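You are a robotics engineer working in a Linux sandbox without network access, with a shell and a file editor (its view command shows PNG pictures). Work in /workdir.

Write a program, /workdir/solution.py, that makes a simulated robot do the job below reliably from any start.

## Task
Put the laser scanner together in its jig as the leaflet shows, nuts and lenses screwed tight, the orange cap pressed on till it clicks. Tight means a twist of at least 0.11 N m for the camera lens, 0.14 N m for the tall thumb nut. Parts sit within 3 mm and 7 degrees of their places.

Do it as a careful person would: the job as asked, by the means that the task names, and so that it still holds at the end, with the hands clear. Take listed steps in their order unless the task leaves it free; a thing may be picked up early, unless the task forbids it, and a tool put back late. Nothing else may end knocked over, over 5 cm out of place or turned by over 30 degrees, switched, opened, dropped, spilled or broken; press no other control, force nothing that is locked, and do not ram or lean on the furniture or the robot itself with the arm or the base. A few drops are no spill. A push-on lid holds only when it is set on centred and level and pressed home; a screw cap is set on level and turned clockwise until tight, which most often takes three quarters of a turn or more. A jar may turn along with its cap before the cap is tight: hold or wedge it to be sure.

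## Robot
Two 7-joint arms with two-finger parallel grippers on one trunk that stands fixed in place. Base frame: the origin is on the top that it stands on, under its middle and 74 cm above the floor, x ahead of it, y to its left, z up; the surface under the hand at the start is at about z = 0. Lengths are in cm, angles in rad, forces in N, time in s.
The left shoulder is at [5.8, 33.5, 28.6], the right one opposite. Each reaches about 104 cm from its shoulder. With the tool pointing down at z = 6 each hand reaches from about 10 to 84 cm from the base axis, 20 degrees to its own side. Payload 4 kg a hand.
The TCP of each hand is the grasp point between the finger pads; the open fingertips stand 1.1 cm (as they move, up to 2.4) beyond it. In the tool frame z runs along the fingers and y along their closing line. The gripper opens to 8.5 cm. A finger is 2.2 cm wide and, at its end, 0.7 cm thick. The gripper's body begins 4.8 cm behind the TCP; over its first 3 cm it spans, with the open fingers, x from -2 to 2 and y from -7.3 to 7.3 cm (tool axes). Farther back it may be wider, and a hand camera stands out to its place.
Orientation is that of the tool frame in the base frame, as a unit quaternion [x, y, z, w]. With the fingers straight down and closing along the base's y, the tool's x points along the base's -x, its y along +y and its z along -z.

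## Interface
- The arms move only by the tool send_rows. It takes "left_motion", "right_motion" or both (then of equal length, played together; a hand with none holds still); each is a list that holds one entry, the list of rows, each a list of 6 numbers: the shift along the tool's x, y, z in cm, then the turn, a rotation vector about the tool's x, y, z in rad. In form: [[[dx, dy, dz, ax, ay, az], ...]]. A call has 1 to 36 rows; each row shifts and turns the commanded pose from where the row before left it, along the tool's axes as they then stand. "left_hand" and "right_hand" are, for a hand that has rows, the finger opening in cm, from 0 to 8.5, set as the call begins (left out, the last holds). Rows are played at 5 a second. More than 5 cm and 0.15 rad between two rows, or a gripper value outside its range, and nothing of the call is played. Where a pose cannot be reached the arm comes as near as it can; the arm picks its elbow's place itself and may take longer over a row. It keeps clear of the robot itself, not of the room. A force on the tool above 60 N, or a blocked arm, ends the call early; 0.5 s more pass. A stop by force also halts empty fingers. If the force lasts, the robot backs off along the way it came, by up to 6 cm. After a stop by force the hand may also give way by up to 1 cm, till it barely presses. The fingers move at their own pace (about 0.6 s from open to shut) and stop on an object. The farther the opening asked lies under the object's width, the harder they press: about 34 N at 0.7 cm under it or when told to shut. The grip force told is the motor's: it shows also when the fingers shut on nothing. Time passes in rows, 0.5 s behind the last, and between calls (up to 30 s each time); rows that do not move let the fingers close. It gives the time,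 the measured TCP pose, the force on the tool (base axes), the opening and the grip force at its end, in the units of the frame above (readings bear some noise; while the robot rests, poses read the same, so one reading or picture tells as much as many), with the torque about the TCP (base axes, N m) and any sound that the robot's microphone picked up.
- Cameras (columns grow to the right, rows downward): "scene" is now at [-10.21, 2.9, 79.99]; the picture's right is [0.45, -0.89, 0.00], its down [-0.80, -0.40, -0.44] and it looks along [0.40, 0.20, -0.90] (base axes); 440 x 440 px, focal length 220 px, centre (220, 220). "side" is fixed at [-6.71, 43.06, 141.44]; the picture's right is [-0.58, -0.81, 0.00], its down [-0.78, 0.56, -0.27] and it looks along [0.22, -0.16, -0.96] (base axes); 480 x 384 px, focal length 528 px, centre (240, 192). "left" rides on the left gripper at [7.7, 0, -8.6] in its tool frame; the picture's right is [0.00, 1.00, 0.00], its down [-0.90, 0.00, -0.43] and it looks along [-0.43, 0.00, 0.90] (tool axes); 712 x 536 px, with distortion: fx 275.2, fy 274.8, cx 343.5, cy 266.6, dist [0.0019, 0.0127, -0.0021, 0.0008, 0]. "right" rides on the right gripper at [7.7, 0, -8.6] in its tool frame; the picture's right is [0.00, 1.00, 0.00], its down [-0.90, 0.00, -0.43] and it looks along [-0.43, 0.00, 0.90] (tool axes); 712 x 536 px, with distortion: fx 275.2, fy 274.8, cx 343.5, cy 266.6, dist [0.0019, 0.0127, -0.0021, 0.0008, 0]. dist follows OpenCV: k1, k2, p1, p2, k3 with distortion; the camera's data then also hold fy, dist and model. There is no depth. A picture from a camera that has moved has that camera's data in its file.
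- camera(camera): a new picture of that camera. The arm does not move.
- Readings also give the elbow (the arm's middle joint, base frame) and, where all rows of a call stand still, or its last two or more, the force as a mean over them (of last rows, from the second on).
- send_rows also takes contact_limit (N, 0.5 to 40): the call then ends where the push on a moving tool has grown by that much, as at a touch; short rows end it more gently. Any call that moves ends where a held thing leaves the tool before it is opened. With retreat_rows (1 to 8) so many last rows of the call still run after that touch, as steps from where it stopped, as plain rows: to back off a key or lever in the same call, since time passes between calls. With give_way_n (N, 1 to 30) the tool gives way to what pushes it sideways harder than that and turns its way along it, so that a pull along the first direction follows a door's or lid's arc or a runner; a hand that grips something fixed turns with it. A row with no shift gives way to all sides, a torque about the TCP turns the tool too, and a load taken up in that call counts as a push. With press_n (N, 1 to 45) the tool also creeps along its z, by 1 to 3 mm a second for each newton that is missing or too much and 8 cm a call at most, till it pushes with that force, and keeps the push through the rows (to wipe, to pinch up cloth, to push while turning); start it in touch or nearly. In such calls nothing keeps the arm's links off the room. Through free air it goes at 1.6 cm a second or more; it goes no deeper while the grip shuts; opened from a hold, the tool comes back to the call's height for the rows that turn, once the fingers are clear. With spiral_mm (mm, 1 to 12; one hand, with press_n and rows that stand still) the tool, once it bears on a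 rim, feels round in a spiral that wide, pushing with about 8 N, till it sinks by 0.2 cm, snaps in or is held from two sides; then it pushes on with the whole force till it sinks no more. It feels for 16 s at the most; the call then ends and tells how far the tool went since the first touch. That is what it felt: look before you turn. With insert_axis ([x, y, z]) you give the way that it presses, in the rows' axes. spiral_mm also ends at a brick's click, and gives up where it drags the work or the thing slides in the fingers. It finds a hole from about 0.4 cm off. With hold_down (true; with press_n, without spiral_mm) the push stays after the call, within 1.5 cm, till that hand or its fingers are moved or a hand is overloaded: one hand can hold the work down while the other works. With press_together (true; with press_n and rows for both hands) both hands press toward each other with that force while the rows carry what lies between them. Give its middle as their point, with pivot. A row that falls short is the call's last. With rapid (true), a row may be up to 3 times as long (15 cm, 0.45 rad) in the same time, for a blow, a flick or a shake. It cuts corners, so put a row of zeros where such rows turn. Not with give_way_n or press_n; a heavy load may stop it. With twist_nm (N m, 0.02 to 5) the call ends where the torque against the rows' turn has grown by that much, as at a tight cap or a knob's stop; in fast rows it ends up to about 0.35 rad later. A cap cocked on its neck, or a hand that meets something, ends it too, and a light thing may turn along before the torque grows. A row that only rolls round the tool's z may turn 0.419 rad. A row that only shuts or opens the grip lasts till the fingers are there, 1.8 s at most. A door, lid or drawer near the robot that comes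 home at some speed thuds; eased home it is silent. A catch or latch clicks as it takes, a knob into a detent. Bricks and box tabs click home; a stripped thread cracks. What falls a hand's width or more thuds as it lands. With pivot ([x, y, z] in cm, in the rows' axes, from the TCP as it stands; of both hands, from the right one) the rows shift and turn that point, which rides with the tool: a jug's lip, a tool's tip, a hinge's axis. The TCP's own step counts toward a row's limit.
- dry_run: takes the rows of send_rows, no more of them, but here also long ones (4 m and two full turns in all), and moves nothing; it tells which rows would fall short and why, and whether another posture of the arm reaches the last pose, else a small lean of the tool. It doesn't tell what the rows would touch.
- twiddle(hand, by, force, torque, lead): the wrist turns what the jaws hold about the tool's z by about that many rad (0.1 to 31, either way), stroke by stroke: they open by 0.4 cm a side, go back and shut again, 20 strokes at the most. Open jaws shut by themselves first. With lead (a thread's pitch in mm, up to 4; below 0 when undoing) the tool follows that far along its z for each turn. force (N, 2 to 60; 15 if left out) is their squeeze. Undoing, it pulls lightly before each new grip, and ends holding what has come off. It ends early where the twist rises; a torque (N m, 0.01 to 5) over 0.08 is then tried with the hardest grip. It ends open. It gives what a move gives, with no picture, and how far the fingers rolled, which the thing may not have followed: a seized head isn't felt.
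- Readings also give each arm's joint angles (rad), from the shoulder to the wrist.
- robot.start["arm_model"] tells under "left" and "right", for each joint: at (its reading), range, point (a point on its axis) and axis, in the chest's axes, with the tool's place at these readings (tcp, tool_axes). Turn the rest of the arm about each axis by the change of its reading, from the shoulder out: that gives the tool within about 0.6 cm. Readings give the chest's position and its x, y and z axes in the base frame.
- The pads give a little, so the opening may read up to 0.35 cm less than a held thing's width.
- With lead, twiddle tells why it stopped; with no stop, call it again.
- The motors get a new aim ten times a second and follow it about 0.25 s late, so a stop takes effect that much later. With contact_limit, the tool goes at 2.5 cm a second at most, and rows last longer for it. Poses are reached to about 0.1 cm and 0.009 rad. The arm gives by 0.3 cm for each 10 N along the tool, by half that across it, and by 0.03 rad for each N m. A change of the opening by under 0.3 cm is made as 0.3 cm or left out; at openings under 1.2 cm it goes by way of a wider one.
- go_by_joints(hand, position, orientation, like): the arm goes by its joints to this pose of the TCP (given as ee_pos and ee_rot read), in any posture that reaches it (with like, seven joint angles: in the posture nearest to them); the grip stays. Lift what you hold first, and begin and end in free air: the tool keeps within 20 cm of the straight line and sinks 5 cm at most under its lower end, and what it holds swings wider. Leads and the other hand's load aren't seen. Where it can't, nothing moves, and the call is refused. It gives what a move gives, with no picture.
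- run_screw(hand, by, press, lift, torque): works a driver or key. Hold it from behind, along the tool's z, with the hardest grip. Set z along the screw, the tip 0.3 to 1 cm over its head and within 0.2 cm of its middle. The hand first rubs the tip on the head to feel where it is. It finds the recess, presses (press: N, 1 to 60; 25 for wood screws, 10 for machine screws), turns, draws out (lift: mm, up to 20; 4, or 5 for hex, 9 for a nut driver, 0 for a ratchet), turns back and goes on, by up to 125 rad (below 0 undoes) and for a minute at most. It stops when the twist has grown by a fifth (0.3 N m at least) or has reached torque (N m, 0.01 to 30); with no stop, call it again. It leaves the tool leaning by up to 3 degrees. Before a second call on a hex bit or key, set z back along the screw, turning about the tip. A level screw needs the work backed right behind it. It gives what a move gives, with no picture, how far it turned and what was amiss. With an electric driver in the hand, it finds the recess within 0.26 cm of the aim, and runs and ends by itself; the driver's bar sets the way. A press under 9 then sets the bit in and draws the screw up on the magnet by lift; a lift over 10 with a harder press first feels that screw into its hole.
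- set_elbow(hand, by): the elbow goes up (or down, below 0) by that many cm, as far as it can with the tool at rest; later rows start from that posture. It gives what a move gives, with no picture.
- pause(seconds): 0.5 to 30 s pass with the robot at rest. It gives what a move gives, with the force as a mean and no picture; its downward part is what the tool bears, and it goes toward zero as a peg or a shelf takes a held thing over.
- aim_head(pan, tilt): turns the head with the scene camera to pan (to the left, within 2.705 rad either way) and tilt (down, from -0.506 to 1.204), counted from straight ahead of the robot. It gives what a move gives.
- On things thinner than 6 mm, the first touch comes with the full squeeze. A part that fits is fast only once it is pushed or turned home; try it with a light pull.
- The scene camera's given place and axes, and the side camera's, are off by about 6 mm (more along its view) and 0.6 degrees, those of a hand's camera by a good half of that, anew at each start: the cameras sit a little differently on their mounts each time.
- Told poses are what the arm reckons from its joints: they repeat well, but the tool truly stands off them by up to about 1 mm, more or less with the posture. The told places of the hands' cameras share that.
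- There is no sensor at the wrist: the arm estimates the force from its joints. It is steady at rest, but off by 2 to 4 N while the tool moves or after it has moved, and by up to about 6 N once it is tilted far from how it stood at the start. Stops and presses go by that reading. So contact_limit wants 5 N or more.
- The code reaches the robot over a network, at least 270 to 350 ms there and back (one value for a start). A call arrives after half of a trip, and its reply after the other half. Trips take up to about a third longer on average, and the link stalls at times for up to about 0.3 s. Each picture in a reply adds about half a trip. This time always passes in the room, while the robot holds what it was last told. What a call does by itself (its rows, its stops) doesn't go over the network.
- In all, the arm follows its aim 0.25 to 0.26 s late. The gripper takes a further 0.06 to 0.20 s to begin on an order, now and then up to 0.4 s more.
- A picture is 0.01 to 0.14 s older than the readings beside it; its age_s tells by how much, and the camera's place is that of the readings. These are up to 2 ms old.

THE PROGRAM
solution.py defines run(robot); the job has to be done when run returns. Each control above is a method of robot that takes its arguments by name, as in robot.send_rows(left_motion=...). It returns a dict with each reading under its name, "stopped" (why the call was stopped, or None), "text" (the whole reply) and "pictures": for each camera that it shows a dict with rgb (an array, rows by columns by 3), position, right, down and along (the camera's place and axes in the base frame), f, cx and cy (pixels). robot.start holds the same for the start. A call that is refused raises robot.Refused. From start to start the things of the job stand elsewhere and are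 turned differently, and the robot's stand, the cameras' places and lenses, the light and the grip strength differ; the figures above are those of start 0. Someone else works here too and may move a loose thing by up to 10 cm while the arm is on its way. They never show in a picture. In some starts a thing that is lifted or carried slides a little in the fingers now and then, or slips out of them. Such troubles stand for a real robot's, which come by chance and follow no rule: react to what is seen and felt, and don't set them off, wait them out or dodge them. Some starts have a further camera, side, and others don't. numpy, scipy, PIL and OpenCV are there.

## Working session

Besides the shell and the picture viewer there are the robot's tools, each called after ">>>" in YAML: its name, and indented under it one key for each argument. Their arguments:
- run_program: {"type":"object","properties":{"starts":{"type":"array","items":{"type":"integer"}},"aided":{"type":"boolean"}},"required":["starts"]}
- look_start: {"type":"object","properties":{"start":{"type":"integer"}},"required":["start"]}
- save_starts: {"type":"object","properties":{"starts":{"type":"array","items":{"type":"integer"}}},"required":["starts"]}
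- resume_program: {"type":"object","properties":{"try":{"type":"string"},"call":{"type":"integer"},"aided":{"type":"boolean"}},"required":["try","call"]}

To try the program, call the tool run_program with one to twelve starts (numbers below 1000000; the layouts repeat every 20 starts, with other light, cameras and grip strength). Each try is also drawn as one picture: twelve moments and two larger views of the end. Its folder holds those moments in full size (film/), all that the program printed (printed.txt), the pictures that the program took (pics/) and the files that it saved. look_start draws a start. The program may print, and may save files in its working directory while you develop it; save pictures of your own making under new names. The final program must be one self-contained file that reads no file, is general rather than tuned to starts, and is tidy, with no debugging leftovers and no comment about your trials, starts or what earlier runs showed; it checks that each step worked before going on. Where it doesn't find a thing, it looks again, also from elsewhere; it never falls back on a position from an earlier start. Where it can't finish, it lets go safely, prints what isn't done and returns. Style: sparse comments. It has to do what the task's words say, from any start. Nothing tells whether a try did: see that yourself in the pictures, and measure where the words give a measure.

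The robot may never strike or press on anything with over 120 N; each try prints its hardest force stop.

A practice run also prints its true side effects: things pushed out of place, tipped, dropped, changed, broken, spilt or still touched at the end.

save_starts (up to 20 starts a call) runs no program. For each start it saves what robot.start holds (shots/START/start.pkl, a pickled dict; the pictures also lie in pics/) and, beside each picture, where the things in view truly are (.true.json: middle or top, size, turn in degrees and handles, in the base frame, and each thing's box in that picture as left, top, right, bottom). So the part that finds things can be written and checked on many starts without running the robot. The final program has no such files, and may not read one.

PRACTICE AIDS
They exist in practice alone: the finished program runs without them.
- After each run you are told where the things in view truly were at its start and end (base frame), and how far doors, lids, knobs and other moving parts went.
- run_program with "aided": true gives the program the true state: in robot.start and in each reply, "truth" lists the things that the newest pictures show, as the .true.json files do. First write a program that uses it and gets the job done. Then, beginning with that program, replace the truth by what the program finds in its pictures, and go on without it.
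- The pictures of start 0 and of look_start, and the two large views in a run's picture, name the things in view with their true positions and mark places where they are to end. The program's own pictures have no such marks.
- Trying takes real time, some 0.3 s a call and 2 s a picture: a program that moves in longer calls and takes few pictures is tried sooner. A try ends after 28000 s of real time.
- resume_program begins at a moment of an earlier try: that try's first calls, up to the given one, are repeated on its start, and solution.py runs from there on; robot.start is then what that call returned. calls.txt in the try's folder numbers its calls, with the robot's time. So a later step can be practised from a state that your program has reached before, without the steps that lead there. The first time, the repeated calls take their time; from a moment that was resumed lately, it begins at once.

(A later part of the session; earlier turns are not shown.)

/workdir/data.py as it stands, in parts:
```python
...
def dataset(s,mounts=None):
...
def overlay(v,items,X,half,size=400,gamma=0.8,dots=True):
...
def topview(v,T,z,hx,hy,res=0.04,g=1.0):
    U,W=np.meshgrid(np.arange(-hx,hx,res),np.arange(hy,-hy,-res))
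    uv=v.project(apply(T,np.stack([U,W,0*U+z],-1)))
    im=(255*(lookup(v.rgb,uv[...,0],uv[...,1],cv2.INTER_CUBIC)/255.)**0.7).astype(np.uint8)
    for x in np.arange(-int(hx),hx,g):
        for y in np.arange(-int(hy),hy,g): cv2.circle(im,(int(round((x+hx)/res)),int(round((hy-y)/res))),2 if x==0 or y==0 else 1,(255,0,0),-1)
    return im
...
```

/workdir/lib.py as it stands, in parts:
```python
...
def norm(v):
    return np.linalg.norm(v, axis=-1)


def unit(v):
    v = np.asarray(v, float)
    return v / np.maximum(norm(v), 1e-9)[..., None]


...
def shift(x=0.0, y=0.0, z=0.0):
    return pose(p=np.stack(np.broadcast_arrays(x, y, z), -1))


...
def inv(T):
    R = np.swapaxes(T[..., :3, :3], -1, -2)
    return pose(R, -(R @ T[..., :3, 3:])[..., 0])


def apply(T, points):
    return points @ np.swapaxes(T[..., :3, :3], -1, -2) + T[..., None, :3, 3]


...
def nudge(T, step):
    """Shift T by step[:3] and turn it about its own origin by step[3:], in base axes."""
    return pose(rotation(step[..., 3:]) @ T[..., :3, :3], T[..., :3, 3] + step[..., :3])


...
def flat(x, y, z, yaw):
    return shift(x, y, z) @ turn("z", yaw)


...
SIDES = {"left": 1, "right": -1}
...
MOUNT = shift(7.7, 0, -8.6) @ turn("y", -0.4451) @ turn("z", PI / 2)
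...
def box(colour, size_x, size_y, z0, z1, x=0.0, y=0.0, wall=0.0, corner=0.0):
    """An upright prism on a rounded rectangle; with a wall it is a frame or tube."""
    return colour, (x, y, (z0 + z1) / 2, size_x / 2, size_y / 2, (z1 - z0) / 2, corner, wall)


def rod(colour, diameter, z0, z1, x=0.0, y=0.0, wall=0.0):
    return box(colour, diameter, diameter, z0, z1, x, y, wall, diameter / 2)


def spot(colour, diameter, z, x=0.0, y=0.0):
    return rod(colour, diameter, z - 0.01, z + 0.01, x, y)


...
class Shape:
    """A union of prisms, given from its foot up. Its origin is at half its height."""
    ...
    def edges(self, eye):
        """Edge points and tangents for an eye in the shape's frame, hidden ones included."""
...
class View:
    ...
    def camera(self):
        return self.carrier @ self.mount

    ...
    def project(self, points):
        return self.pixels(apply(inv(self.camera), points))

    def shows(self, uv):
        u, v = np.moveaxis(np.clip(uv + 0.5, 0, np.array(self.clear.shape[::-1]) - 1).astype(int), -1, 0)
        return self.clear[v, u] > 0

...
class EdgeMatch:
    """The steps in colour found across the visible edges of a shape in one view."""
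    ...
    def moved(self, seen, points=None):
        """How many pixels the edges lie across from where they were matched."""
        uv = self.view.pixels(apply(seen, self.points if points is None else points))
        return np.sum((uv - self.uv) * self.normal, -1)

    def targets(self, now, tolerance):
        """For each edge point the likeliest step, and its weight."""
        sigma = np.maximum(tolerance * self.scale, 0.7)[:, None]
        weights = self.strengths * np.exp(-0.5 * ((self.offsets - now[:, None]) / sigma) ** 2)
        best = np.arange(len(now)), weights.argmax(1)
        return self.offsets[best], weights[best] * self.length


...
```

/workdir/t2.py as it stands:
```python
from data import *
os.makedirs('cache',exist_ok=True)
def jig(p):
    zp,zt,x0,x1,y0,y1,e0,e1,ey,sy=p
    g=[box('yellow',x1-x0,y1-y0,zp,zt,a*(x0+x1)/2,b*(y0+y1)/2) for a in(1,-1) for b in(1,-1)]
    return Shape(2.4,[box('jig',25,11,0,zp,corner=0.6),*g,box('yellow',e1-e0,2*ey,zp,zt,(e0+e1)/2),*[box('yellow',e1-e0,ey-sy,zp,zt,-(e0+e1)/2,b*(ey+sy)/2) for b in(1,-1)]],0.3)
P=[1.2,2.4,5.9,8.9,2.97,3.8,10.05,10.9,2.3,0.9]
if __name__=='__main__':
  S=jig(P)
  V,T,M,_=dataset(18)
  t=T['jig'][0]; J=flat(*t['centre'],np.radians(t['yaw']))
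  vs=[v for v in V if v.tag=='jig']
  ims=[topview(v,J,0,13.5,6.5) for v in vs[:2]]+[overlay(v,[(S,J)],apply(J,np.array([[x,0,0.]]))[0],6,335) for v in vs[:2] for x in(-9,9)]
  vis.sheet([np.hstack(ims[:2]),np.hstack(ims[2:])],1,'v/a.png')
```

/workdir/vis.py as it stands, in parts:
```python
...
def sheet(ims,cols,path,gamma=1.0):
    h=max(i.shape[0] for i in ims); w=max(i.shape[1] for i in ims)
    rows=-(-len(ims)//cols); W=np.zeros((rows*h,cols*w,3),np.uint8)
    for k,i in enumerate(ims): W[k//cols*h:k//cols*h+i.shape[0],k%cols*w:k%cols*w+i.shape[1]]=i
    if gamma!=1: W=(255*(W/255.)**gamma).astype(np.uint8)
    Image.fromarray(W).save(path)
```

View /workdir/v/a.png

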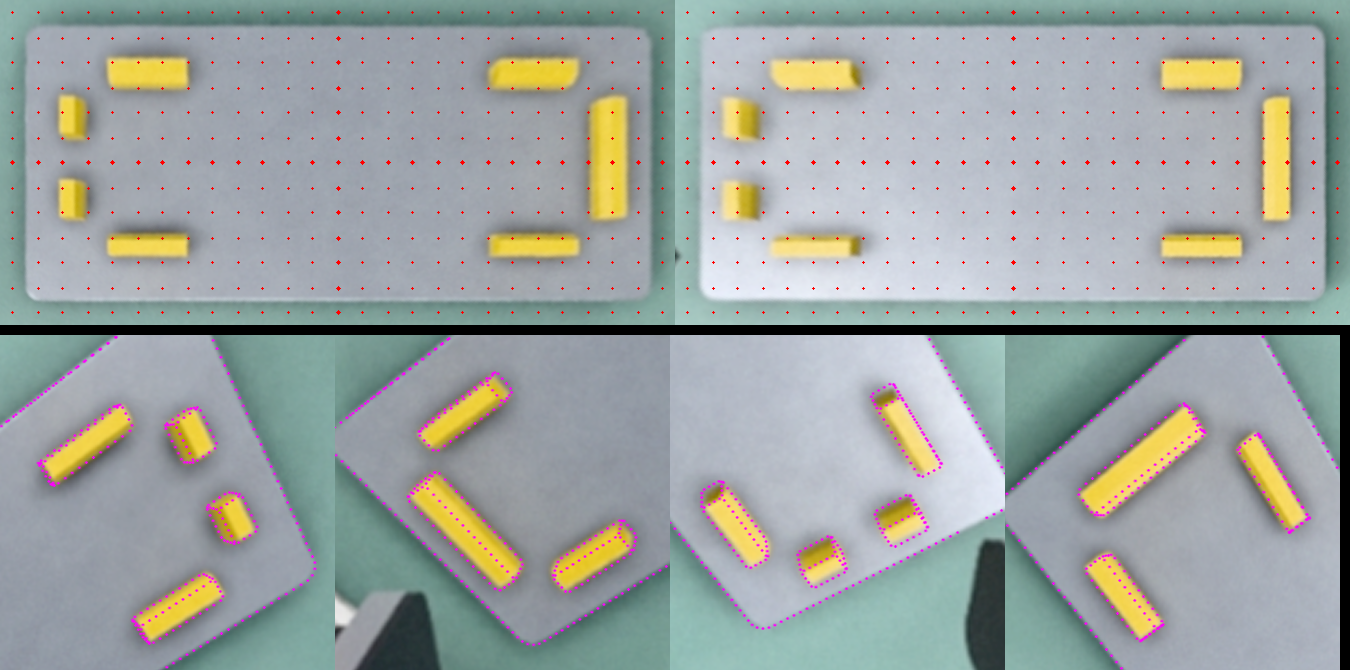

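```bash
cd /workdir && cat > dims.py <<'EOF'
from data import *
def normal_eq(ms,seen,n,model,P,free,tol):
    """H,g over [local n, dims]"""
    probes=np.r_[[np.zeros(n)],1e-3*np.eye(n)]
    poses=seen(probes); S0=ms[0].shape
    alts=[]
    for k in free:
        for e in(1e-3,-1e-3):
            Q=np.array(P,float); Q[k]+=e; S=model_cached(model,Q)
            if len(S.rims)==len(S0.rims) and len(S.barrels)==len(S0.barrels): break
        else: S,e=S0,1
        alts.append((S,e))
    N=n+len(free); H=np.zeros((N,N)); g=np.zeros(N); st=np.zeros(3)
    for m,T in zip(ms,poses):
        if not len(m.uv): continue
        now=m.moved(T); t,w=m.targets(now[0],tol)
        J=np.r_[(now[1:]-now[0])*1e3,np.array([(m.moved(T[0],S.edges(m.eye)[m.index,:3])-now[0])/e for S,e in alts]).reshape(len(alts),len(t))]
        H+=J*w@J.T; g+=J*w@(t-now[0]); st+=[(w*(t-now[0])**2).sum(),w.sum(),m.length.sum()]
    return H,g,st
_c={}
def model_cached(model,Q):
    k=(model,tuple(np.round(Q,6)))
    if k not in _c:
        if len(_c)>200: _c.clear()
        _c[k]=model(Q)
    return _c[k]
def fit(model,P,free,problems,tols,verbose=True):
    P=np.array(P,float)
    for tol in tols:
        S=model_cached(model,P); HH=np.eye(len(free))*20; gg=np.zeros(len(free)); keep=[]; ST=0
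        for pr in problems:
            ms=[EdgeMatch(v,S,pr.T,tol*1.5) for v in pr.views]; n=len(pr.sig)
            H,g,st=normal_eq(ms,pr.seen,n,model,P,free,tol); ST=ST+st
            H[:n,:n]+=np.diag(1/pr.sig**2); g[:n]-=pr.tot/pr.sig**2
            A=np.linalg.inv(H[:n,:n]); B=H[:n,n:]
            HH+=H[n:,n:]-B.T@A@B; gg+=g[n:]-B.T@A@g[:n]; keep.append((A,B,g[:n]))
        d=np.linalg.solve(HH,gg) if len(free) else np.zeros(0); P[free]+=d
        for pr,(A,B,g) in zip(problems,keep):
            x=A@(g-B@d); pr.tot+=x; pr.step(x)
    if verbose: print('rms',np.sqrt(ST[0]/ST[1]).round(3),'support',(ST[1]/ST[2]).round(3),'P',np.round(P,3).tolist())
    return P
class Calib:
    def __init__(s,s_,focal=0.02,tags=('jig',)):
        V,T,M,_=dataset(s_,{h:MOUNT.copy() for h in SIDES}); s.M=M; s.truth=T; s.all=V
        t=T['jig'][0]; s.T=flat(*t['centre'],np.radians(t['yaw']))
        s.views=[v for v in V if v.tag in tags and v.shows(v.project(apply(s.T,np.array([[0,0,0.]]))))[0]]
        s.sig=np.array([0.1,0.1,0.01]+[0.3,0.3,0.4,0.006,0.006,0.006,focal]*2); s.tot=0*s.sig
    def seen(s,x):
        Jx=s.T@flat(x[:,0],x[:,1],0*x[:,0],x[:,2]); out=[]
        for v in s.views:
            y=x[:,3+7*(v.side=='right'):][:,:7]; T=inv(v.carrier@nudge(v.mount,y[:,:6]))@Jx
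            T[:,:2]*=1+y[:,6,None,None]; out.append(T)
        return out
    def step(s,x):
        s.T=s.T@flat(x[0],x[1],0,x[2])
        for i,h in enumerate(SIDES):
            s.M[h][:]=nudge(s.M[h],x[3+7*i:][:6])
            for v in s.all:
                if v.side==h: v.f=v.f*(1+x[9+7*i])
EOF
cat > t4.py <<'EOF'
from dims import *
from t2 import jig,P
prs=[Calib(s,0.02,('jig','survey','close')) for s in range(0,20,2)]
fit(jig,P,[],prs,[0.5,0.4,0.3,0.2,0.15,0.1])
P=fit(jig,P,[0,2,3,4,5,6,7,8,9],prs,[0.1,0.08,0.06,0.05,0.04,0.04,0.04])
for p in prs: print(len(p.views),p.tot[:3],(p.tot[3:].reshape(2,7)*[1,1,1,57,57,57,100]).ravel())
EOF
time python t4.py
```

```text
rms 0.694 support 0.672 P [1.2, 2.4, 5.9, 8.9, 2.97, 3.8, 10.05, 10.9, 2.3, 0.9]
rms 0.45 support 0.657 P [1.386, 2.4, 6.008, 8.994, 2.996, 3.752, 10.127, 10.852, 2.298, 0.907]
17 [ 0.07 -0.09  0.  ] [ 0.42 -0.38 -0.18 -0.23  0.34  0.18 -0.34  0.28  0.06 -0.28 -0.31 -0.2  -0.13  0.33]
14 [ 0.08 -0.09 -0.01] [-0.34 -0.17  0.55 -0.11  0.48 -0.15 -0.23 -0.27 -0.42  0.16 -0.12 -0.08 -0.1   0.29]
14 [ 0.09  0.06 -0.  ] [-0.02  0.14  0.66 -0.61  0.17 -0.06  0.39 -0.27 -0.33  0.76 -0.3   0.32 -0.24  0.56]
13 [ 0.05 -0.   -0.  ] [-0.36  0.25 -0.12  0.07  0.   -0.01 -0.35  0.17 -0.33 -0.36 -0.26 -0.17  0.03  0.34]
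13 [-0.08  0.02  0.01] [-0.27 -0.01 -0.06 -0.71  0.16  0.11  0.23  0.47 -0.05 -0.25 -0.42  0.23  0.2   0.11]
14 [0.05 0.17 0.01] [ 0.03  0.06  0.03 -0.16  0.05  0.22  0.09  0.41  0.37 -0.7  -0.06 -0.1  -0.35  0.05]
15 [ 0.1  -0.09  0.  ] [-0.35 -0.1  -0.34  0.34  0.29  0.24 -0.14 -0.04  0.33 -0.14 -0.13 -0.15  0.16  1.31]
18 [ 0.07 -0.05 -0.  ] [-0.26  0.24 -0.09 -0.28 -0.13  0.36  0.54  0.19 -0.14  0.02 -0.21 -0.03 -0.4   0.54]
13 [-0.05  0.07  0.  ] [ 0.05  0.13 -0.66  0.1  -0.39 -0.34  0.76 -0.18  0.49 -0.07  0.14  0.36  0.27  0.27]
16 [-0.06 -0.17  0.  ] [-0.44  0.14  0.25  0.35  0.32 -0.19 -0.56 -0.27  0.03  0.22  0.44  0.35 -0.16 -2.14]
real	0m18.823s
user	0m17.972s
sys	0m0.724s
```

```bash
cd /workdir && cat > t4.py <<'EOF'
from dims import *
from t2 import jig
P=[1.386, 2.4, 6.0, 9.0, 3.0, 3.75, 10.12, 10.85, 2.3, 0.9]
prs=[Calib(s,1e-5,('jig','survey','close')) for s in range(20)]
fit(jig,P,[],prs,[0.5,0.5,0.4,0.4,0.3,0.2,0.15,0.1])
P=fit(jig,P,[0,1,2,3,4,5,6,7,8,9],prs,[0.1,0.08,0.06,0.05,0.04,0.04,0.04])
for s,p in enumerate(prs):
    print(s,len(p.views),p.tot[:3],(p.tot[3:].reshape(2,7)*[1,1,1,57,57,57,100])[:,:6].ravel())
    pickle.dump(p.M,open(f'cache/mount{s}.pkl','wb'))
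A=np.array([p.tot[3:].reshape(2,7)[:,:6] for p in prs]).reshape(-1,6)*[1,1,1,57,57,57]; print(A.mean(0),A.std(0))
EOF
time python t4.py
cat > t5.py <<'EOF'
from data import *
ims=[]
for s in (18,17,0,5):
    V,T,M,_=dataset(s)
    t=T['shell'][0]; J=flat(*t['centre'],np.radians(t['yaw']))@shift(0.7,0,0); print(t)
    vs=sorted([v for v in V if v.tag=='close'],key=lambda v:norm(v.camera[:3,3]-t['centre']))
    vs=[v for v in vs if v.shows(v.project(np.array([t['centre']])))[0]][:2]
    for v in vs: ims.append(topview(v,J,-0.3,12.5,4.5,0.035)); print(apply(inv(J),v.camera[None,:3,3]))
vis.sheet(ims,2,'v/a.png')
EOF
python t5.py
```

```text
rms 0.593 support 0.747 P [1.386, 2.4, 6.0, 9.0, 3.0, 3.75, 10.12, 10.85, 2.3, 0.9]
rms 0.446 support 0.659 P [1.353, 2.348, 6.01, 9.002, 2.997, 3.751, 10.133, 10.858, 2.298, 0.904]
0 17 [ 0.07 -0.09  0.  ] [ 0.48 -0.37 -0.22 -0.22  0.28  0.19  0.24  0.09 -0.19 -0.27 -0.16 -0.12]
1 12 [-0.09 -0.15  0.  ] [-0.13  0.11 -0.07 -0.06  0.35 -0.18 -0.26  0.33 -0.72  0.29 -0.04  0.24]
2 14 [ 0.1  -0.09 -0.  ] [-0.28 -0.11  0.59  0.04  0.37 -0.2  -0.31 -0.41  0.25 -0.1  -0.06 -0.15]
3 12 [0.03 0.11 0.  ] [ 0.3   0.04 -0.15 -0.18  0.05  0.15 -0.03 -0.34  0.08 -0.22 -0.06 -0.2 ]
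4 14 [ 0.09  0.06 -0.  ] [-0.06  0.14  0.75 -0.61  0.21 -0.06 -0.35 -0.31  0.89 -0.28  0.4  -0.22]
5 13 [-0.02 -0.14 -0.01] [-0.17  0.02  0.71  0.07 -0.21 -0.18 -0.55 -0.1   0.67  0.02  0.25  0.37]
6 13 [ 0.05 -0.01 -0.01] [-0.29  0.25 -0.16  0.06 -0.07  0.02  0.12 -0.31 -0.27 -0.22 -0.12  0.08]
7 13 [ 0.   -0.12 -0.01] [-0.33  0.13 -0.03 -0.5  -0.14 -0.45  0.22 -0.21 -0.59 -0.36  0.02 -0.21]
8 13 [-0.08  0.02  0.01] [-0.3  -0.01  0.02 -0.71  0.19  0.11  0.45 -0.04 -0.2  -0.39  0.24  0.2 ]
9 14 [ 0.06  0.05 -0.01] [-0.22 -0.02  0.6  -0.22 -0.03 -0.17 -0.14  0.1   0.29 -0.14 -0.31  0.23]
10 14 [0.05 0.18 0.01] [ 0.02  0.06  0.08 -0.16  0.06  0.22  0.43  0.38 -0.69 -0.02 -0.11 -0.36]
11 16 [-0.05  0.07 -0.  ] [-0.08 -0.02  0.37  0.18 -0.26 -0.11  0.37  0.25 -0.5  -0.03 -0.06  0.23]
12 15 [ 0.09 -0.08  0.  ] [-0.34 -0.1  -0.34  0.33  0.29  0.24 -0.11  0.34  0.2  -0.1  -0.27  0.19]
13 16 [ 0.13 -0.03  0.01] [-0.15 -0.39 -0.36  0.28 -0.15 -0.01 -0.09 -0.13  0.43 -0.55  0.23  0.18]
14 18 [ 0.07 -0.07 -0.01] [-0.37  0.21  0.03 -0.3  -0.    0.34  0.1  -0.19  0.14 -0.26  0.07 -0.41]
15 14 [ 0.03 -0.07 -0.  ] [ 0.38  0.76  0.39  0.45 -0.73 -0.1  -0.06 -0.23  0.54 -0.08 -0.01 -0.35]
16 13 [-0.05  0.07  0.  ] [-0.08  0.12 -0.48  0.08 -0.28 -0.34 -0.21  0.5   0.01  0.16  0.39  0.28]
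17 15 [-0.06  0.03  0.  ] [-0.04 -0.24 -0.61 -0.1  -0.29  0.12  0.07  0.17  0.34  0.27 -0.13  0.11]
18 16 [-0.06 -0.17  0.  ] [-0.36  0.16  0.19  0.41  0.26 -0.22  0.1  -0.06 -0.23  0.3   0.07 -0.22]
19 19 [ 0.07 -0.09 -0.01] [-0.09  0.32 -0.15 -0.05 -0.15  0.21  0.07 -0.01  0.11 -0.35 -0.48  0.12]
[-0.05  0.02  0.04 -0.09 -0.01 -0.01] [0.26 0.26 0.41 0.28 0.25 0.22]
{'name': 'back shell', 'centre': [43.3, 40.4, 4.1], 'size': [21.4, 5.8, 5.0], 'yaw': -83.0, 'tilt': 0, 'foot_top_z': [1.6, 6.6]}
[[-5.51 -7.58 17.06]]
[[-1.04  7.76 19.15]]
{'name': 'back shell', 'centre': [43.1, 33.5, 4.1], 'size': [21.4, 5.8, 5.0], 'yaw': -91.0, 'tilt': 0, 'foot_top_z': [1.6, 6.6]}
[[-5.86 -7.07 17.87]]
[[-1.21  8.32 19.88]]
{'name': 'back shell', 'centre': [43.0, 59.4, 4.1], 'size': [21.4, 5.8, 5.0], 'yaw': -81.0, 'tilt': 0, 'foot_top_z': [1.6, 6.6]}
[[-4.73  7.4  19.64]]
[[-1.17 11.53 19.55]]
{'name': 'back shell', 'centre': [39.3, 52.3, 3.9], 'size': [21.4, 5.8, 5.0], 'yaw': 98.0, 'tilt': 4, 'foot_top_z': [0.7, 7.1]}
[[ 2.39 -7.26 18.58]]
[[ -1.47 -11.    18.6 ]]
real	0m39.744s
user	0m38.092s
sys	0m1.487s
```

View /workdir/v/a.png

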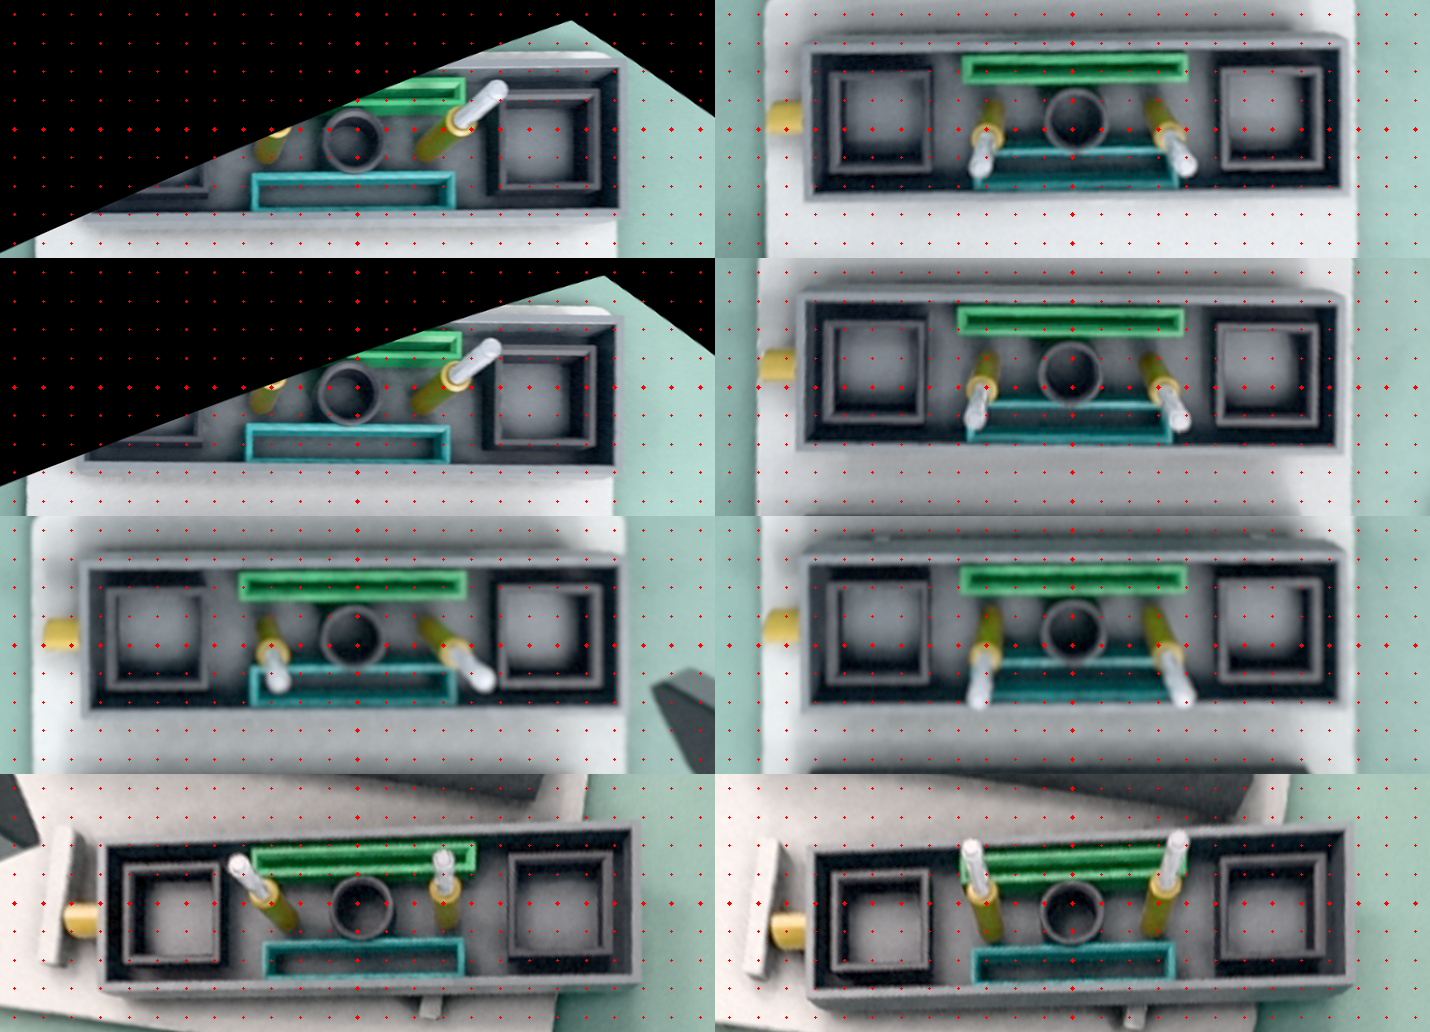

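```bash
cd /workdir && cat >> dims.py <<'EOF'
DS={}
def ds(s):
    if s not in DS:
        V,T,M,tab=dataset(s); DS[s]=(V,T,M,tab)
    return DS[s]
class Thing:
    def __init__(s,views,T,sig,maxd=32):
        s.T=T; s.views=[v for v in views if v.shows(v.project(T[None,:3,3]))[0] and norm(v.camera[:3,3]-T[:3,3])<maxd]
        s.sig=np.array(sig,float); s.tot=0*s.sig
    def seen(s,x): return [inv(v.camera)@nudge(s.T,x) for v in s.views]
    def step(s,x): s.T=nudge(s.T,x)
def things(name,starts,cond=lambda t:t['tilt']==0,off=np.eye(4),sig=(0.1,0.1,0.03,1e-4,1e-4,0.02),maxd=32):
    out=[]
    for s in starts:
        V,T,M,_=ds(s)
        for t in T.get(name,[]):
            if cond(t):
                th=Thing(V,flat(*t['centre'],np.radians(t['yaw']))@off,sig,maxd); th.s=s; th.t=t
                if th.views: out.append(th)
    return out
def near(prs,n):
    L=sorted([(norm(v.camera[:3,3]-p.T[:3,3]),i,k) for i,p in enumerate(prs) for k,v in enumerate(p.views)])
    return [(prs[i],prs[i].views[k]) for _,i,k in L[:n]]
EOF
cat > t5.py <<'EOF'
from dims import *
names='hr w f px ps pw ph sd sw sh gy gx gs gw gh ty tx ts tw th ox od oh ud'.split()
def shell(p):
    hr,w,f,px,ps,pw,ph,sd,sw,sh,gy,gx,gs,gw,gh,ty,tx,ts,tw,th,ox,od,oh,ud=p
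    return Shape(5,[box('dark',20,5.8,0,hr,wall=w),box('dark',19.9,5.7,0.05,f),*[q for a in(1,-1) for q in(box('dark',ps,ps,f,ph,a*px,wall=pw),rod('brass',od,f,oh,a*ox),rod('steel',ud,oh,5,a*ox))],
      rod('dark',sd,f,sh,wall=sw),box('green',gx,gs,f,gh,0,gy,wall=gw),box('teal',tx,ts,f,th,0,ty,wall=tw),box('brass',1.4,1.1,0.3,1.0,-10.7)],0.25)
P=[1.4,0.25,0.3,7.2,3.7,0.28,1.3,2.35,0.2,1.5,1.8,8.2,1.05,0.3,1.2,-1.95,7.6,1.6,0.22,1.2,3.1,1.0,3.1,0.6]
if __name__=='__main__':
  prs=things('shell',range(0,20),off=shift(0.7),maxd=30); print(len(prs),sum(len(p.views) for p in prs))
  fit(shell,P,[],prs,[0.2,0.1])
  P=fit(shell,P,[0,6,9,10,14,15,19,22],prs,[0.15,0.12,0.1,0.08])
  P=fit(shell,P,list(range(len(P))),prs,[0.07,0.06,0.05,0.04,0.04])
  print(dict(zip(names,P.round(2).tolist())))
  S=shell(P)
  L=[(p,v) for p,v in near(prs,40) if v.shows(v.project(apply(p.T,np.array([[-10,0,-2.],[10,0,-2]])))).all()][::3][:3]
  vis.sheet([overlay(v,it,apply(p.T,np.array([[0,0,-1.]]))[0],6,480) for it in(0,1) for p,v in L for it in [[(S,p.T)][:it]]],3,'v/a.png')
EOF
time python t5.py
```

```text
8 34
rms 0.885 support 0.668 P [1.4, 0.25, 0.3, 7.2, 3.7, 0.28, 1.3, 2.35, 0.2, 1.5, 1.8, 8.2, 1.05, 0.3, 1.2, -1.95, 7.6, 1.6, 0.22, 1.2, 3.1, 1.0, 3.1, 0.6]
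rms 0.688 support 0.666 P [1.293, 0.25, 0.3, 7.2, 3.7, 0.28, 1.224, 2.35, 0.2, 1.363, 1.819, 8.2, 1.05, 0.3, 1.124, -1.926, 7.6, 1.6, 0.22, 1.088, 3.1, 1.0, 2.924, 0.6]
rms 0.449 support 0.631 P [1.324, 0.331, 0.367, 7.21, 3.714, 0.3, 1.245, 2.396, 0.25, 1.358, 1.834, 8.346, 1.026, 0.279, 1.17, -1.94, 7.58, 1.712, 0.271, 1.105, 3.092, 0.989, 2.911, 0.607]
{'hr': 1.32, 'w': 0.33, 'f': 0.37, 'px': 7.21, 'ps': 3.71, 'pw': 0.3, 'ph': 1.25, 'sd': 2.4, 'sw': 0.25, 'sh': 1.36, 'gy': 1.83, 'gx': 8.35, 'gs': 1.03, 'gw': 0.28, 'gh': 1.17, 'ty': -1.94, 'tx': 7.58, 'ts': 1.71, 'tw': 0.27, 'th': 1.11, 'ox': 3.09, 'od': 0.99, 'oh': 2.91, 'ud': 0.61}Traceback (most recent call last):
  File "/workdir/t5.py", line 16, in <module>
    vis.sheet([overlay(v,it,apply(p.T,np.array([[0,0,-1.]]))[0],6,480) for it in(0,1) for p,v in L for it in [[(S,p.T)][:it]]],3,'v/a.png')
                                                                                                              ~~~~~~~~~^^^^^
TypeError: slice indices must be integers or None or have an __index__ method

real	0m20.044s
user	0m21.935s
sys	0m1.096s
```

View /workdir/v/a.png

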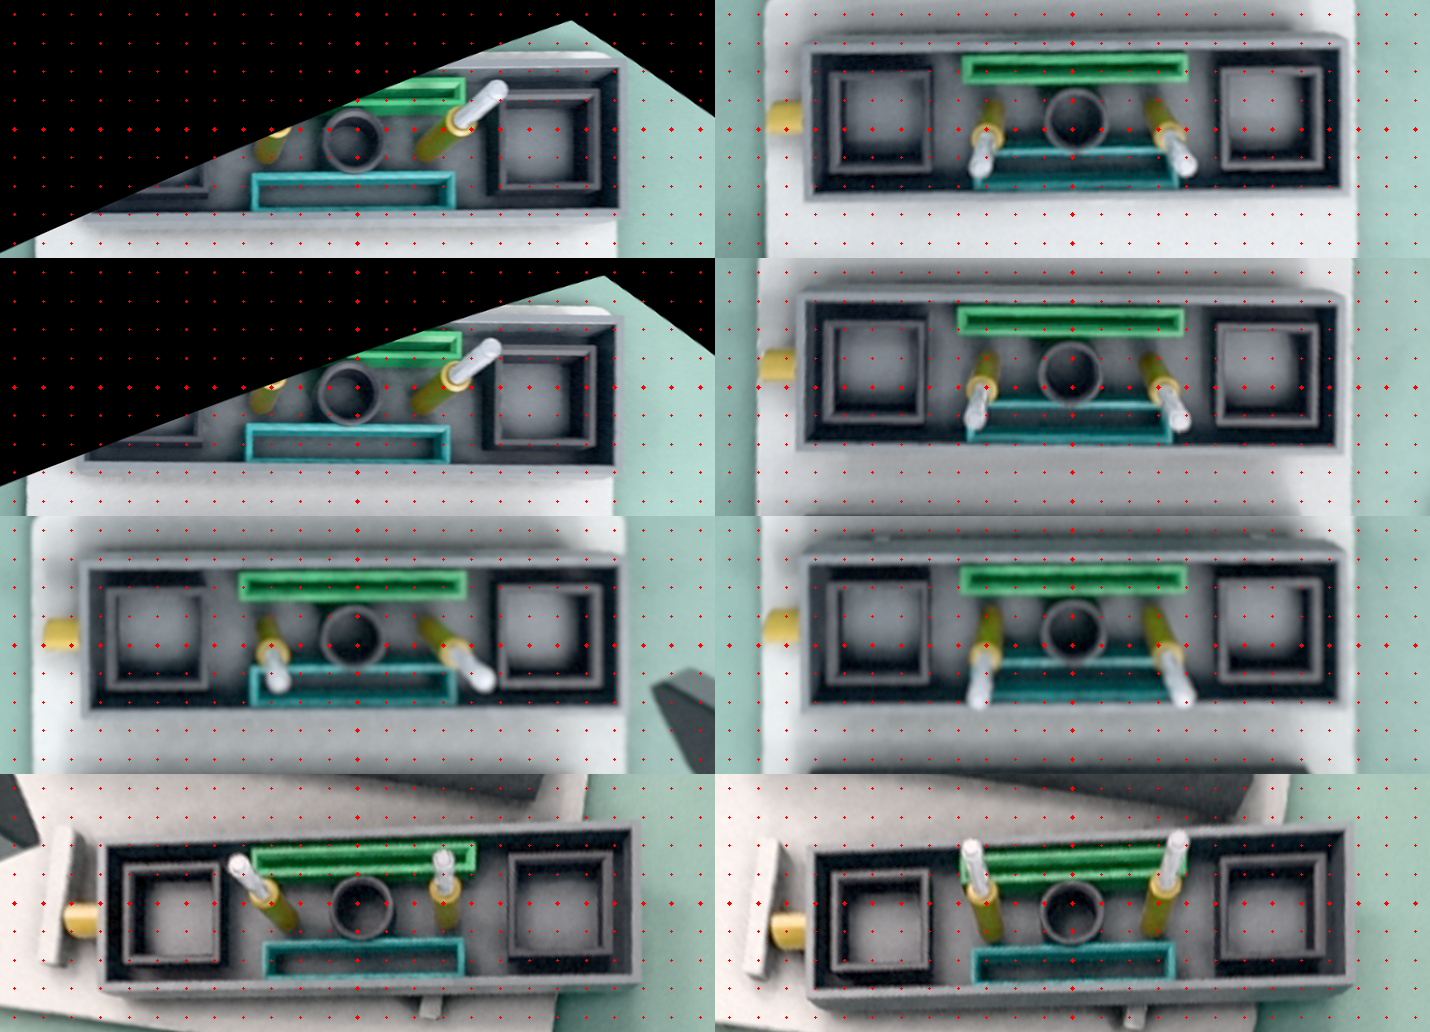

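```bash
cd /workdir && cat >> dims.py <<'EOF'
def show(S,L,half,size,cols,dz=0,path='v/a.png',gamma=0.8):
    ims=[]
    for i in range(0,len(L),cols):
        for k in(0,1):
            row=[overlay(v,[(S,p.T)][:k],apply(p.T,np.array([[0,0,dz]]))[0],half,size,gamma) for p,v in L[i:i+cols]]
            ims+=row+[0*row[0]]*(cols-len(row))
    vis.sheet(ims,cols,path)
EOF
sed -i '$d' t5.py && echo "  show(S,L,6,480,3,-1.)" >> t5.py && sed -i 's/^P=.*/P=[1.324, 0.331, 0.367, 7.21, 3.714, 0.3, 1.245, 2.396, 0.25, 1.358, 1.834, 8.346, 1.026, 0.279, 1.17, -1.94, 7.58, 1.712, 0.271, 1.105, 3.092, 0.989, 2.911, 0.607]/' t5.py && python t5.py; grep -E "START|shell" all_truth.txt | awk '/START/{printf "%s ",$2;next}{print}'
```

```text
8 34
rms 0.786 support 0.712 P [1.324, 0.331, 0.367, 7.21, 3.714, 0.3, 1.245, 2.396, 0.25, 1.358, 1.834, 8.346, 1.026, 0.279, 1.17, -1.94, 7.58, 1.712, 0.271, 1.105, 3.092, 0.989, 2.911, 0.607]
rms 0.577 support 0.72 P [1.328, 0.331, 0.367, 7.21, 3.714, 0.3, 1.226, 2.396, 0.25, 1.291, 1.837, 8.346, 1.026, 0.279, 1.171, -1.941, 7.58, 1.712, 0.271, 1.103, 3.092, 0.989, 2.859, 0.607]
rms 0.445 support 0.634 P [1.337, 0.331, 0.403, 7.209, 3.72, 0.316, 1.255, 2.395, 0.28, 1.292, 1.835, 8.35, 1.025, 0.272, 1.185, -1.971, 7.582, 1.785, 0.273, 1.111, 3.094, 0.991, 2.848, 0.615]
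{'hr': 1.34, 'w': 0.33, 'f': 0.4, 'px': 7.21, 'ps': 3.72, 'pw': 0.32, 'ph': 1.26, 'sd': 2.39, 'sw': 0.28, 'sh': 1.29, 'gy': 1.83, 'gx': 8.35, 'gs': 1.03, 'gw': 0.27, 'gh': 1.18, 'ty': -1.97, 'tx': 7.58, 'ts': 1.79, 'tw': 0.27, 'th': 1.11, 'ox': 3.09, 'od': 0.99, 'oh': 2.85, 'ud': 0.62}
0    back shell           [43.0, 59.4, 4.1] -81.0 0 [1.6, 6.6] [21.4, 5.8, 5.0] 
1    back shell           [36.0, 58.1, 4.0] -98.0 4 [0.8, 7.1] [21.4, 5.8, 5.0] 
2    back shell           [37.3, 48.8, 4.1] 85.0 0 [1.6, 6.6] [21.4, 5.8, 5.0] 
3    back shell           [43.7, 41.6, 3.9] -102.0 3 [0.8, 7.1] [21.4, 5.8, 5.0] 
4    back shell           [40.3, 56.3, 4.0] -104.0 4 [0.8, 7.1] [21.4, 5.8, 5.0] 
5    back shell           [39.3, 52.3, 3.9] 98.0 4 [0.7, 7.1] [21.4, 5.8, 5.0] 
6    back shell           [47.1, 44.2, 3.9] 71.0 8 [0.0, 7.8] [21.4, 5.8, 5.0] 
7    back shell           [35.2, 59.8, 3.7] -70.0 7 [-0.2, 7.6] [21.4, 5.8, 5.0] 
8    back shell           [47.8, 64.9, 3.8] 122.0 16 [-0.1, 7.6] [21.4, 5.8, 5.0] 
9    back shell           [42.1, 59.9, 4.1] -81.0 0 [1.6, 6.6] [21.4, 5.8, 5.0] 
10    back shell           [42.7, 37.4, 4.0] 82.0 8 [0.0, 8.0] [21.4, 5.8, 5.0] 
11    back shell           [41.3, 32.9, 3.9] 94.0 4 [0.7, 7.1] [21.4, 5.8, 5.0] 
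12    back shell           [44.4, 60.2, 3.5] -89.0 25 [0.0, 7.1] [21.4, 5.8, 5.0] 
13    back shell           [34.2, 33.7, 4.1] -93.0 0 [1.6, 6.6] [21.4, 5.8, 5.0] 
14    back shell           [44.0, 35.2, 4.1] -90.0 0 [1.6, 6.6] [21.4, 5.8, 5.0] 
15    back shell           [47.9, 53.3, 4.0] 54.0 11 [0.0, 8.0] [21.4, 5.8, 5.0] 
16    back shell           [43.5, 48.5, 3.6] -71.0 18 [0.0, 7.3] [21.4, 5.8, 5.0] 
17    back shell           [43.1, 33.5, 4.1] -91.0 0 [1.6, 6.6] [21.4, 5.8, 5.0] 
18    back shell           [43.3, 40.4, 4.1] -83.0 0 [1.6, 6.6] [21.4, 5.8, 5.0] 
19    back shell           [44.8, 36.8, 4.1] -90.0 0 [1.6, 6.6] [21.4, 5.8, 5.0] 
```

View /workdir/v/a.png

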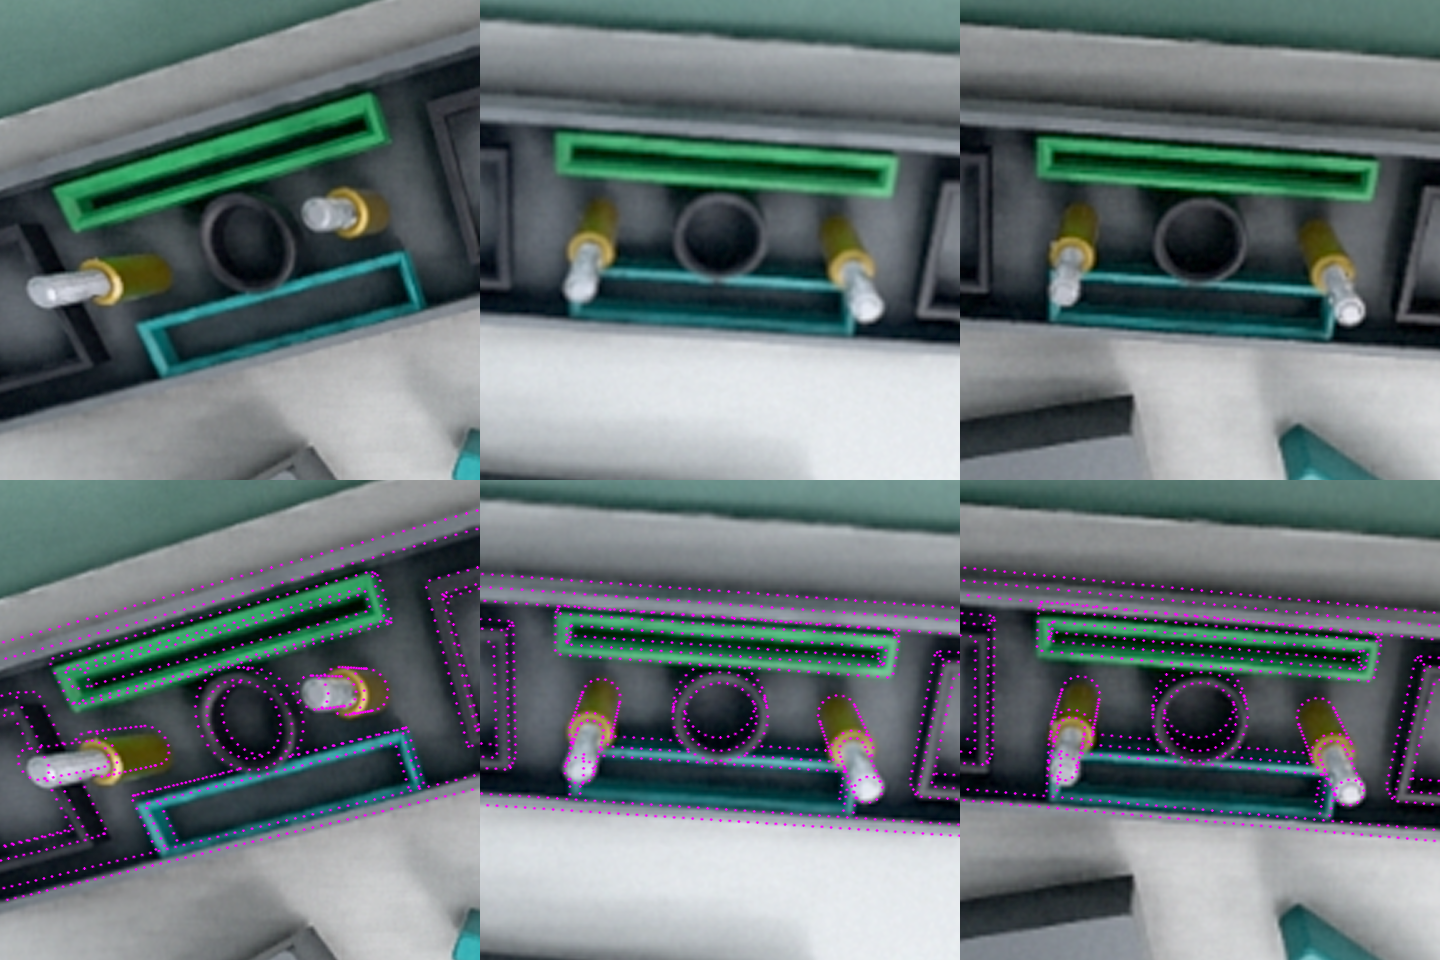

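```bash
cd /workdir && cat > t6.py <<'EOF'
from dims import *
def cover(p):
    hx,hd,sx,sd,cd=p
    return Shape(2.2,[box('dark',20,5.8,0,2.2),*[q for a in(1,-1) for q in(spot('hole',hd,2.2,a*hx),spot('hole',sd,2.2,a*sx))],spot('hole',cd,2.2)])
P=[7.2,2.3,3.1,0.8,1.4]
prs=things('cover',range(0,20),maxd=28); print(len(prs),sum(len(p.views) for p in prs))
fit(cover,P,[],prs,[0.2,0.1])
P=fit(cover,P,list(range(len(P))),prs,[0.15,0.1,0.07,0.06,0.05,0.04,0.04])
S=cover(P)
L=[(p,v) for p,v in near(prs,40) if v.shows(v.project(apply(p.T,np.array([[-10,0,0.],[10,0,0]])))).all()][::3][:3]
show(S,L,11,480,3,1.)
EOF
time python t6.py
```

```text
18 70
rms 0.797 support 0.729 P [7.2, 2.3, 3.1, 0.8, 1.4]
rms 0.372 support 0.712 P [7.197, 2.358, 3.097, 0.586, 1.251]
real	0m16.093s
user	0m15.321s
sys	0m0.869s
```

View /workdir/v/a.png

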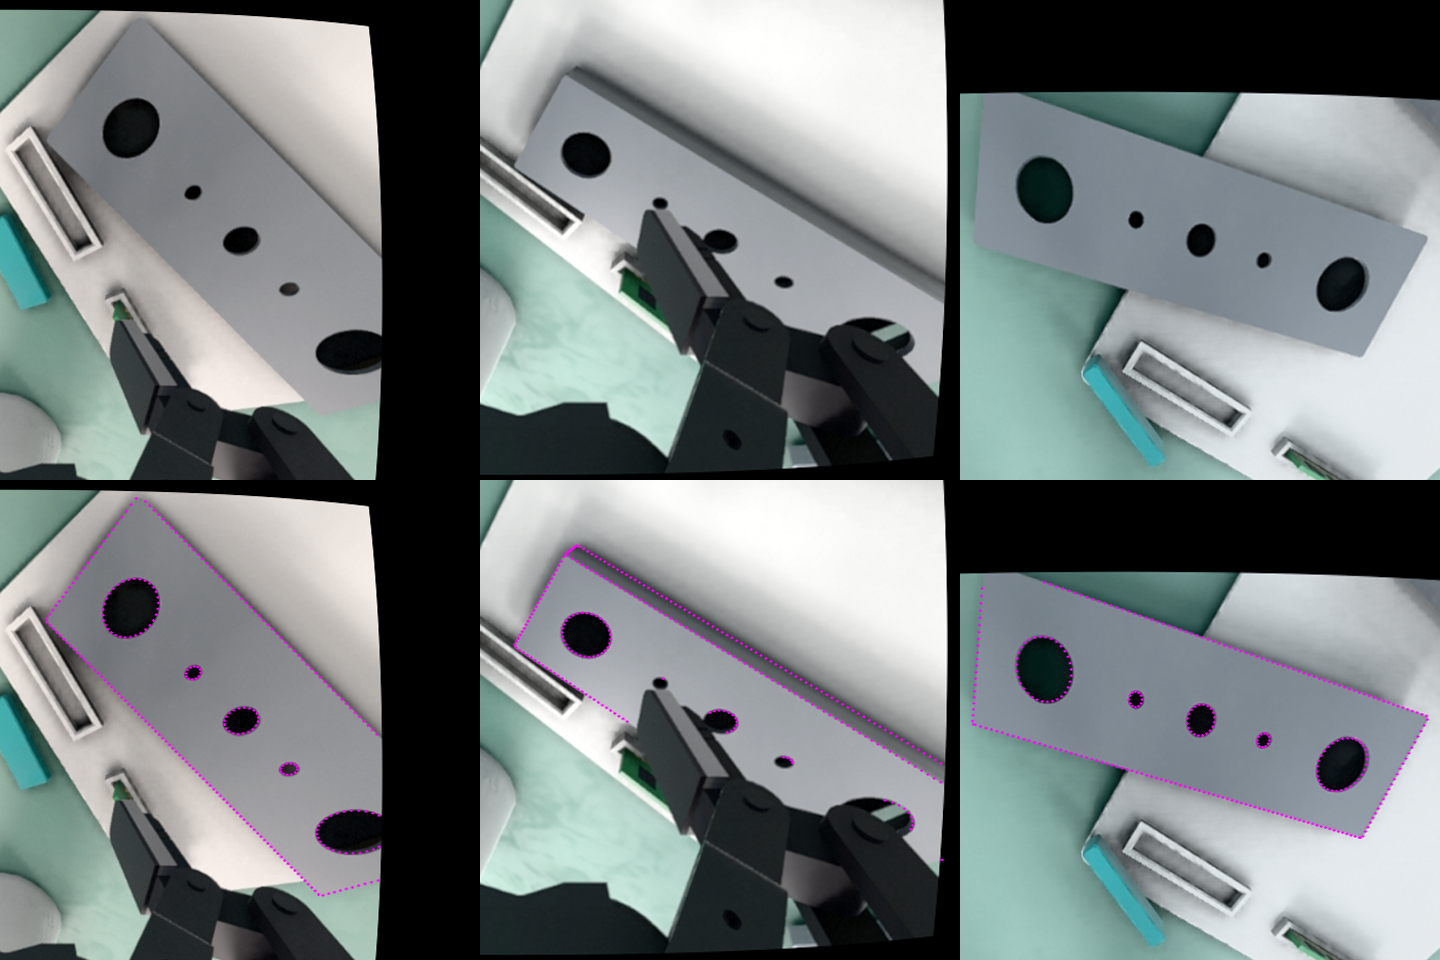

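```bash
cd /workdir && cat > t7.py <<'EOF'
from dims import *
def camera(p):
    ch,bd,bw=p
    return Shape(4.2,[box('steel',3,3,0,ch),rod('black',bd,ch,4.2,wall=bw)],0.15)
def laser(p):
    ch,td=p
    return Shape(4.2,[rod('red',1.8,0,ch),rod('brass',td,ch,4.2)],0.15)
def ring(p):
    w,=p
    return Shape(0.9,[rod('blue',4.2,0,0.9,wall=w)],0.15)
def lens(p):
    sd,sh,gd=p
    return Shape(3.3,[rod('steel',sd,0,sh),rod('black',2.8,sh,3.3),spot('navy',gd,3.3)],0.15)
def nut(p):
    sd,sh,hd=p
    return Shape(2.3,[rod('steel',sd,0,sh),rod('steel',2.2,sh,2.3),spot('hole',hd,2.3)],0.15)
def cap(p):
    gd,=p
    return Shape(1.4,[rod('orange',2.1,0,1.4),spot('blue',gd,1.4)],0.15)
MOD=dict(camera=(camera,[2.6,2.2,0.4]),laser=(laser,[2.7,1.2]),ring=(ring,[0.95]),lens=(lens,[1.3,0.9,2.0]),nut=(nut,[1.2,1.2,0.6]),cap=(cap,[1.2]))
if __name__=='__main__':
  ims=[]
  for name,(f,P) in MOD.items():
    prs=things(name,range(0,20),maxd=28); print(name,len(prs),sum(len(p.views) for p in prs))
    fit(f,P,[],prs,[0.1])
    P=fit(f,P,list(range(len(P))),prs,[0.2,0.15,0.1,0.07,0.06,0.05,0.04,0.04])
    S=f(P); L=near(prs,60)
    L.sort(key=lambda e:unit(e[1].camera[:3,3]-e[0].T[:3,3])[2]); L=[L[k] for k in(0,4,12,40)]
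    ims+=[overlay(v,it,p.T[:3,3],3.2,185) for p,v in L for it in([],[(S,p.T)])]
  vis.sheet(ims,8,'v/a.png')
EOF
time python t7.py
```

```text
camera 27 152
rms 1.122 support 0.631 P [2.6, 2.2, 0.4]
rms 0.541 support 0.57 P [2.549, 2.321, 0.331]
laser 14 79
rms 1.124 support 0.659 P [2.7, 1.2]
rms 0.609 support 0.555 P [2.551, 1.234]
ring 27 168
rms 1.056 support 0.686 P [0.95]
rms 0.459 support 0.687 P [0.857]
lens 30 155
rms 1.166 support 0.596 P [1.3, 0.9, 2.0]
rms 0.551 support 0.555 P [1.499, 0.824, 2.054]
nut 31 174
rms 1.158 support 0.577 P [1.2, 1.2, 0.6]
rms 0.47 support 0.622 P [1.304, 1.171, 0.607]
cap 13 64
rms 1.094 support 0.674 P [1.2]
rms 0.534 support 0.642 P [1.117]
real	0m27.699s
user	0m27.094s
sys	0m0.756s
```

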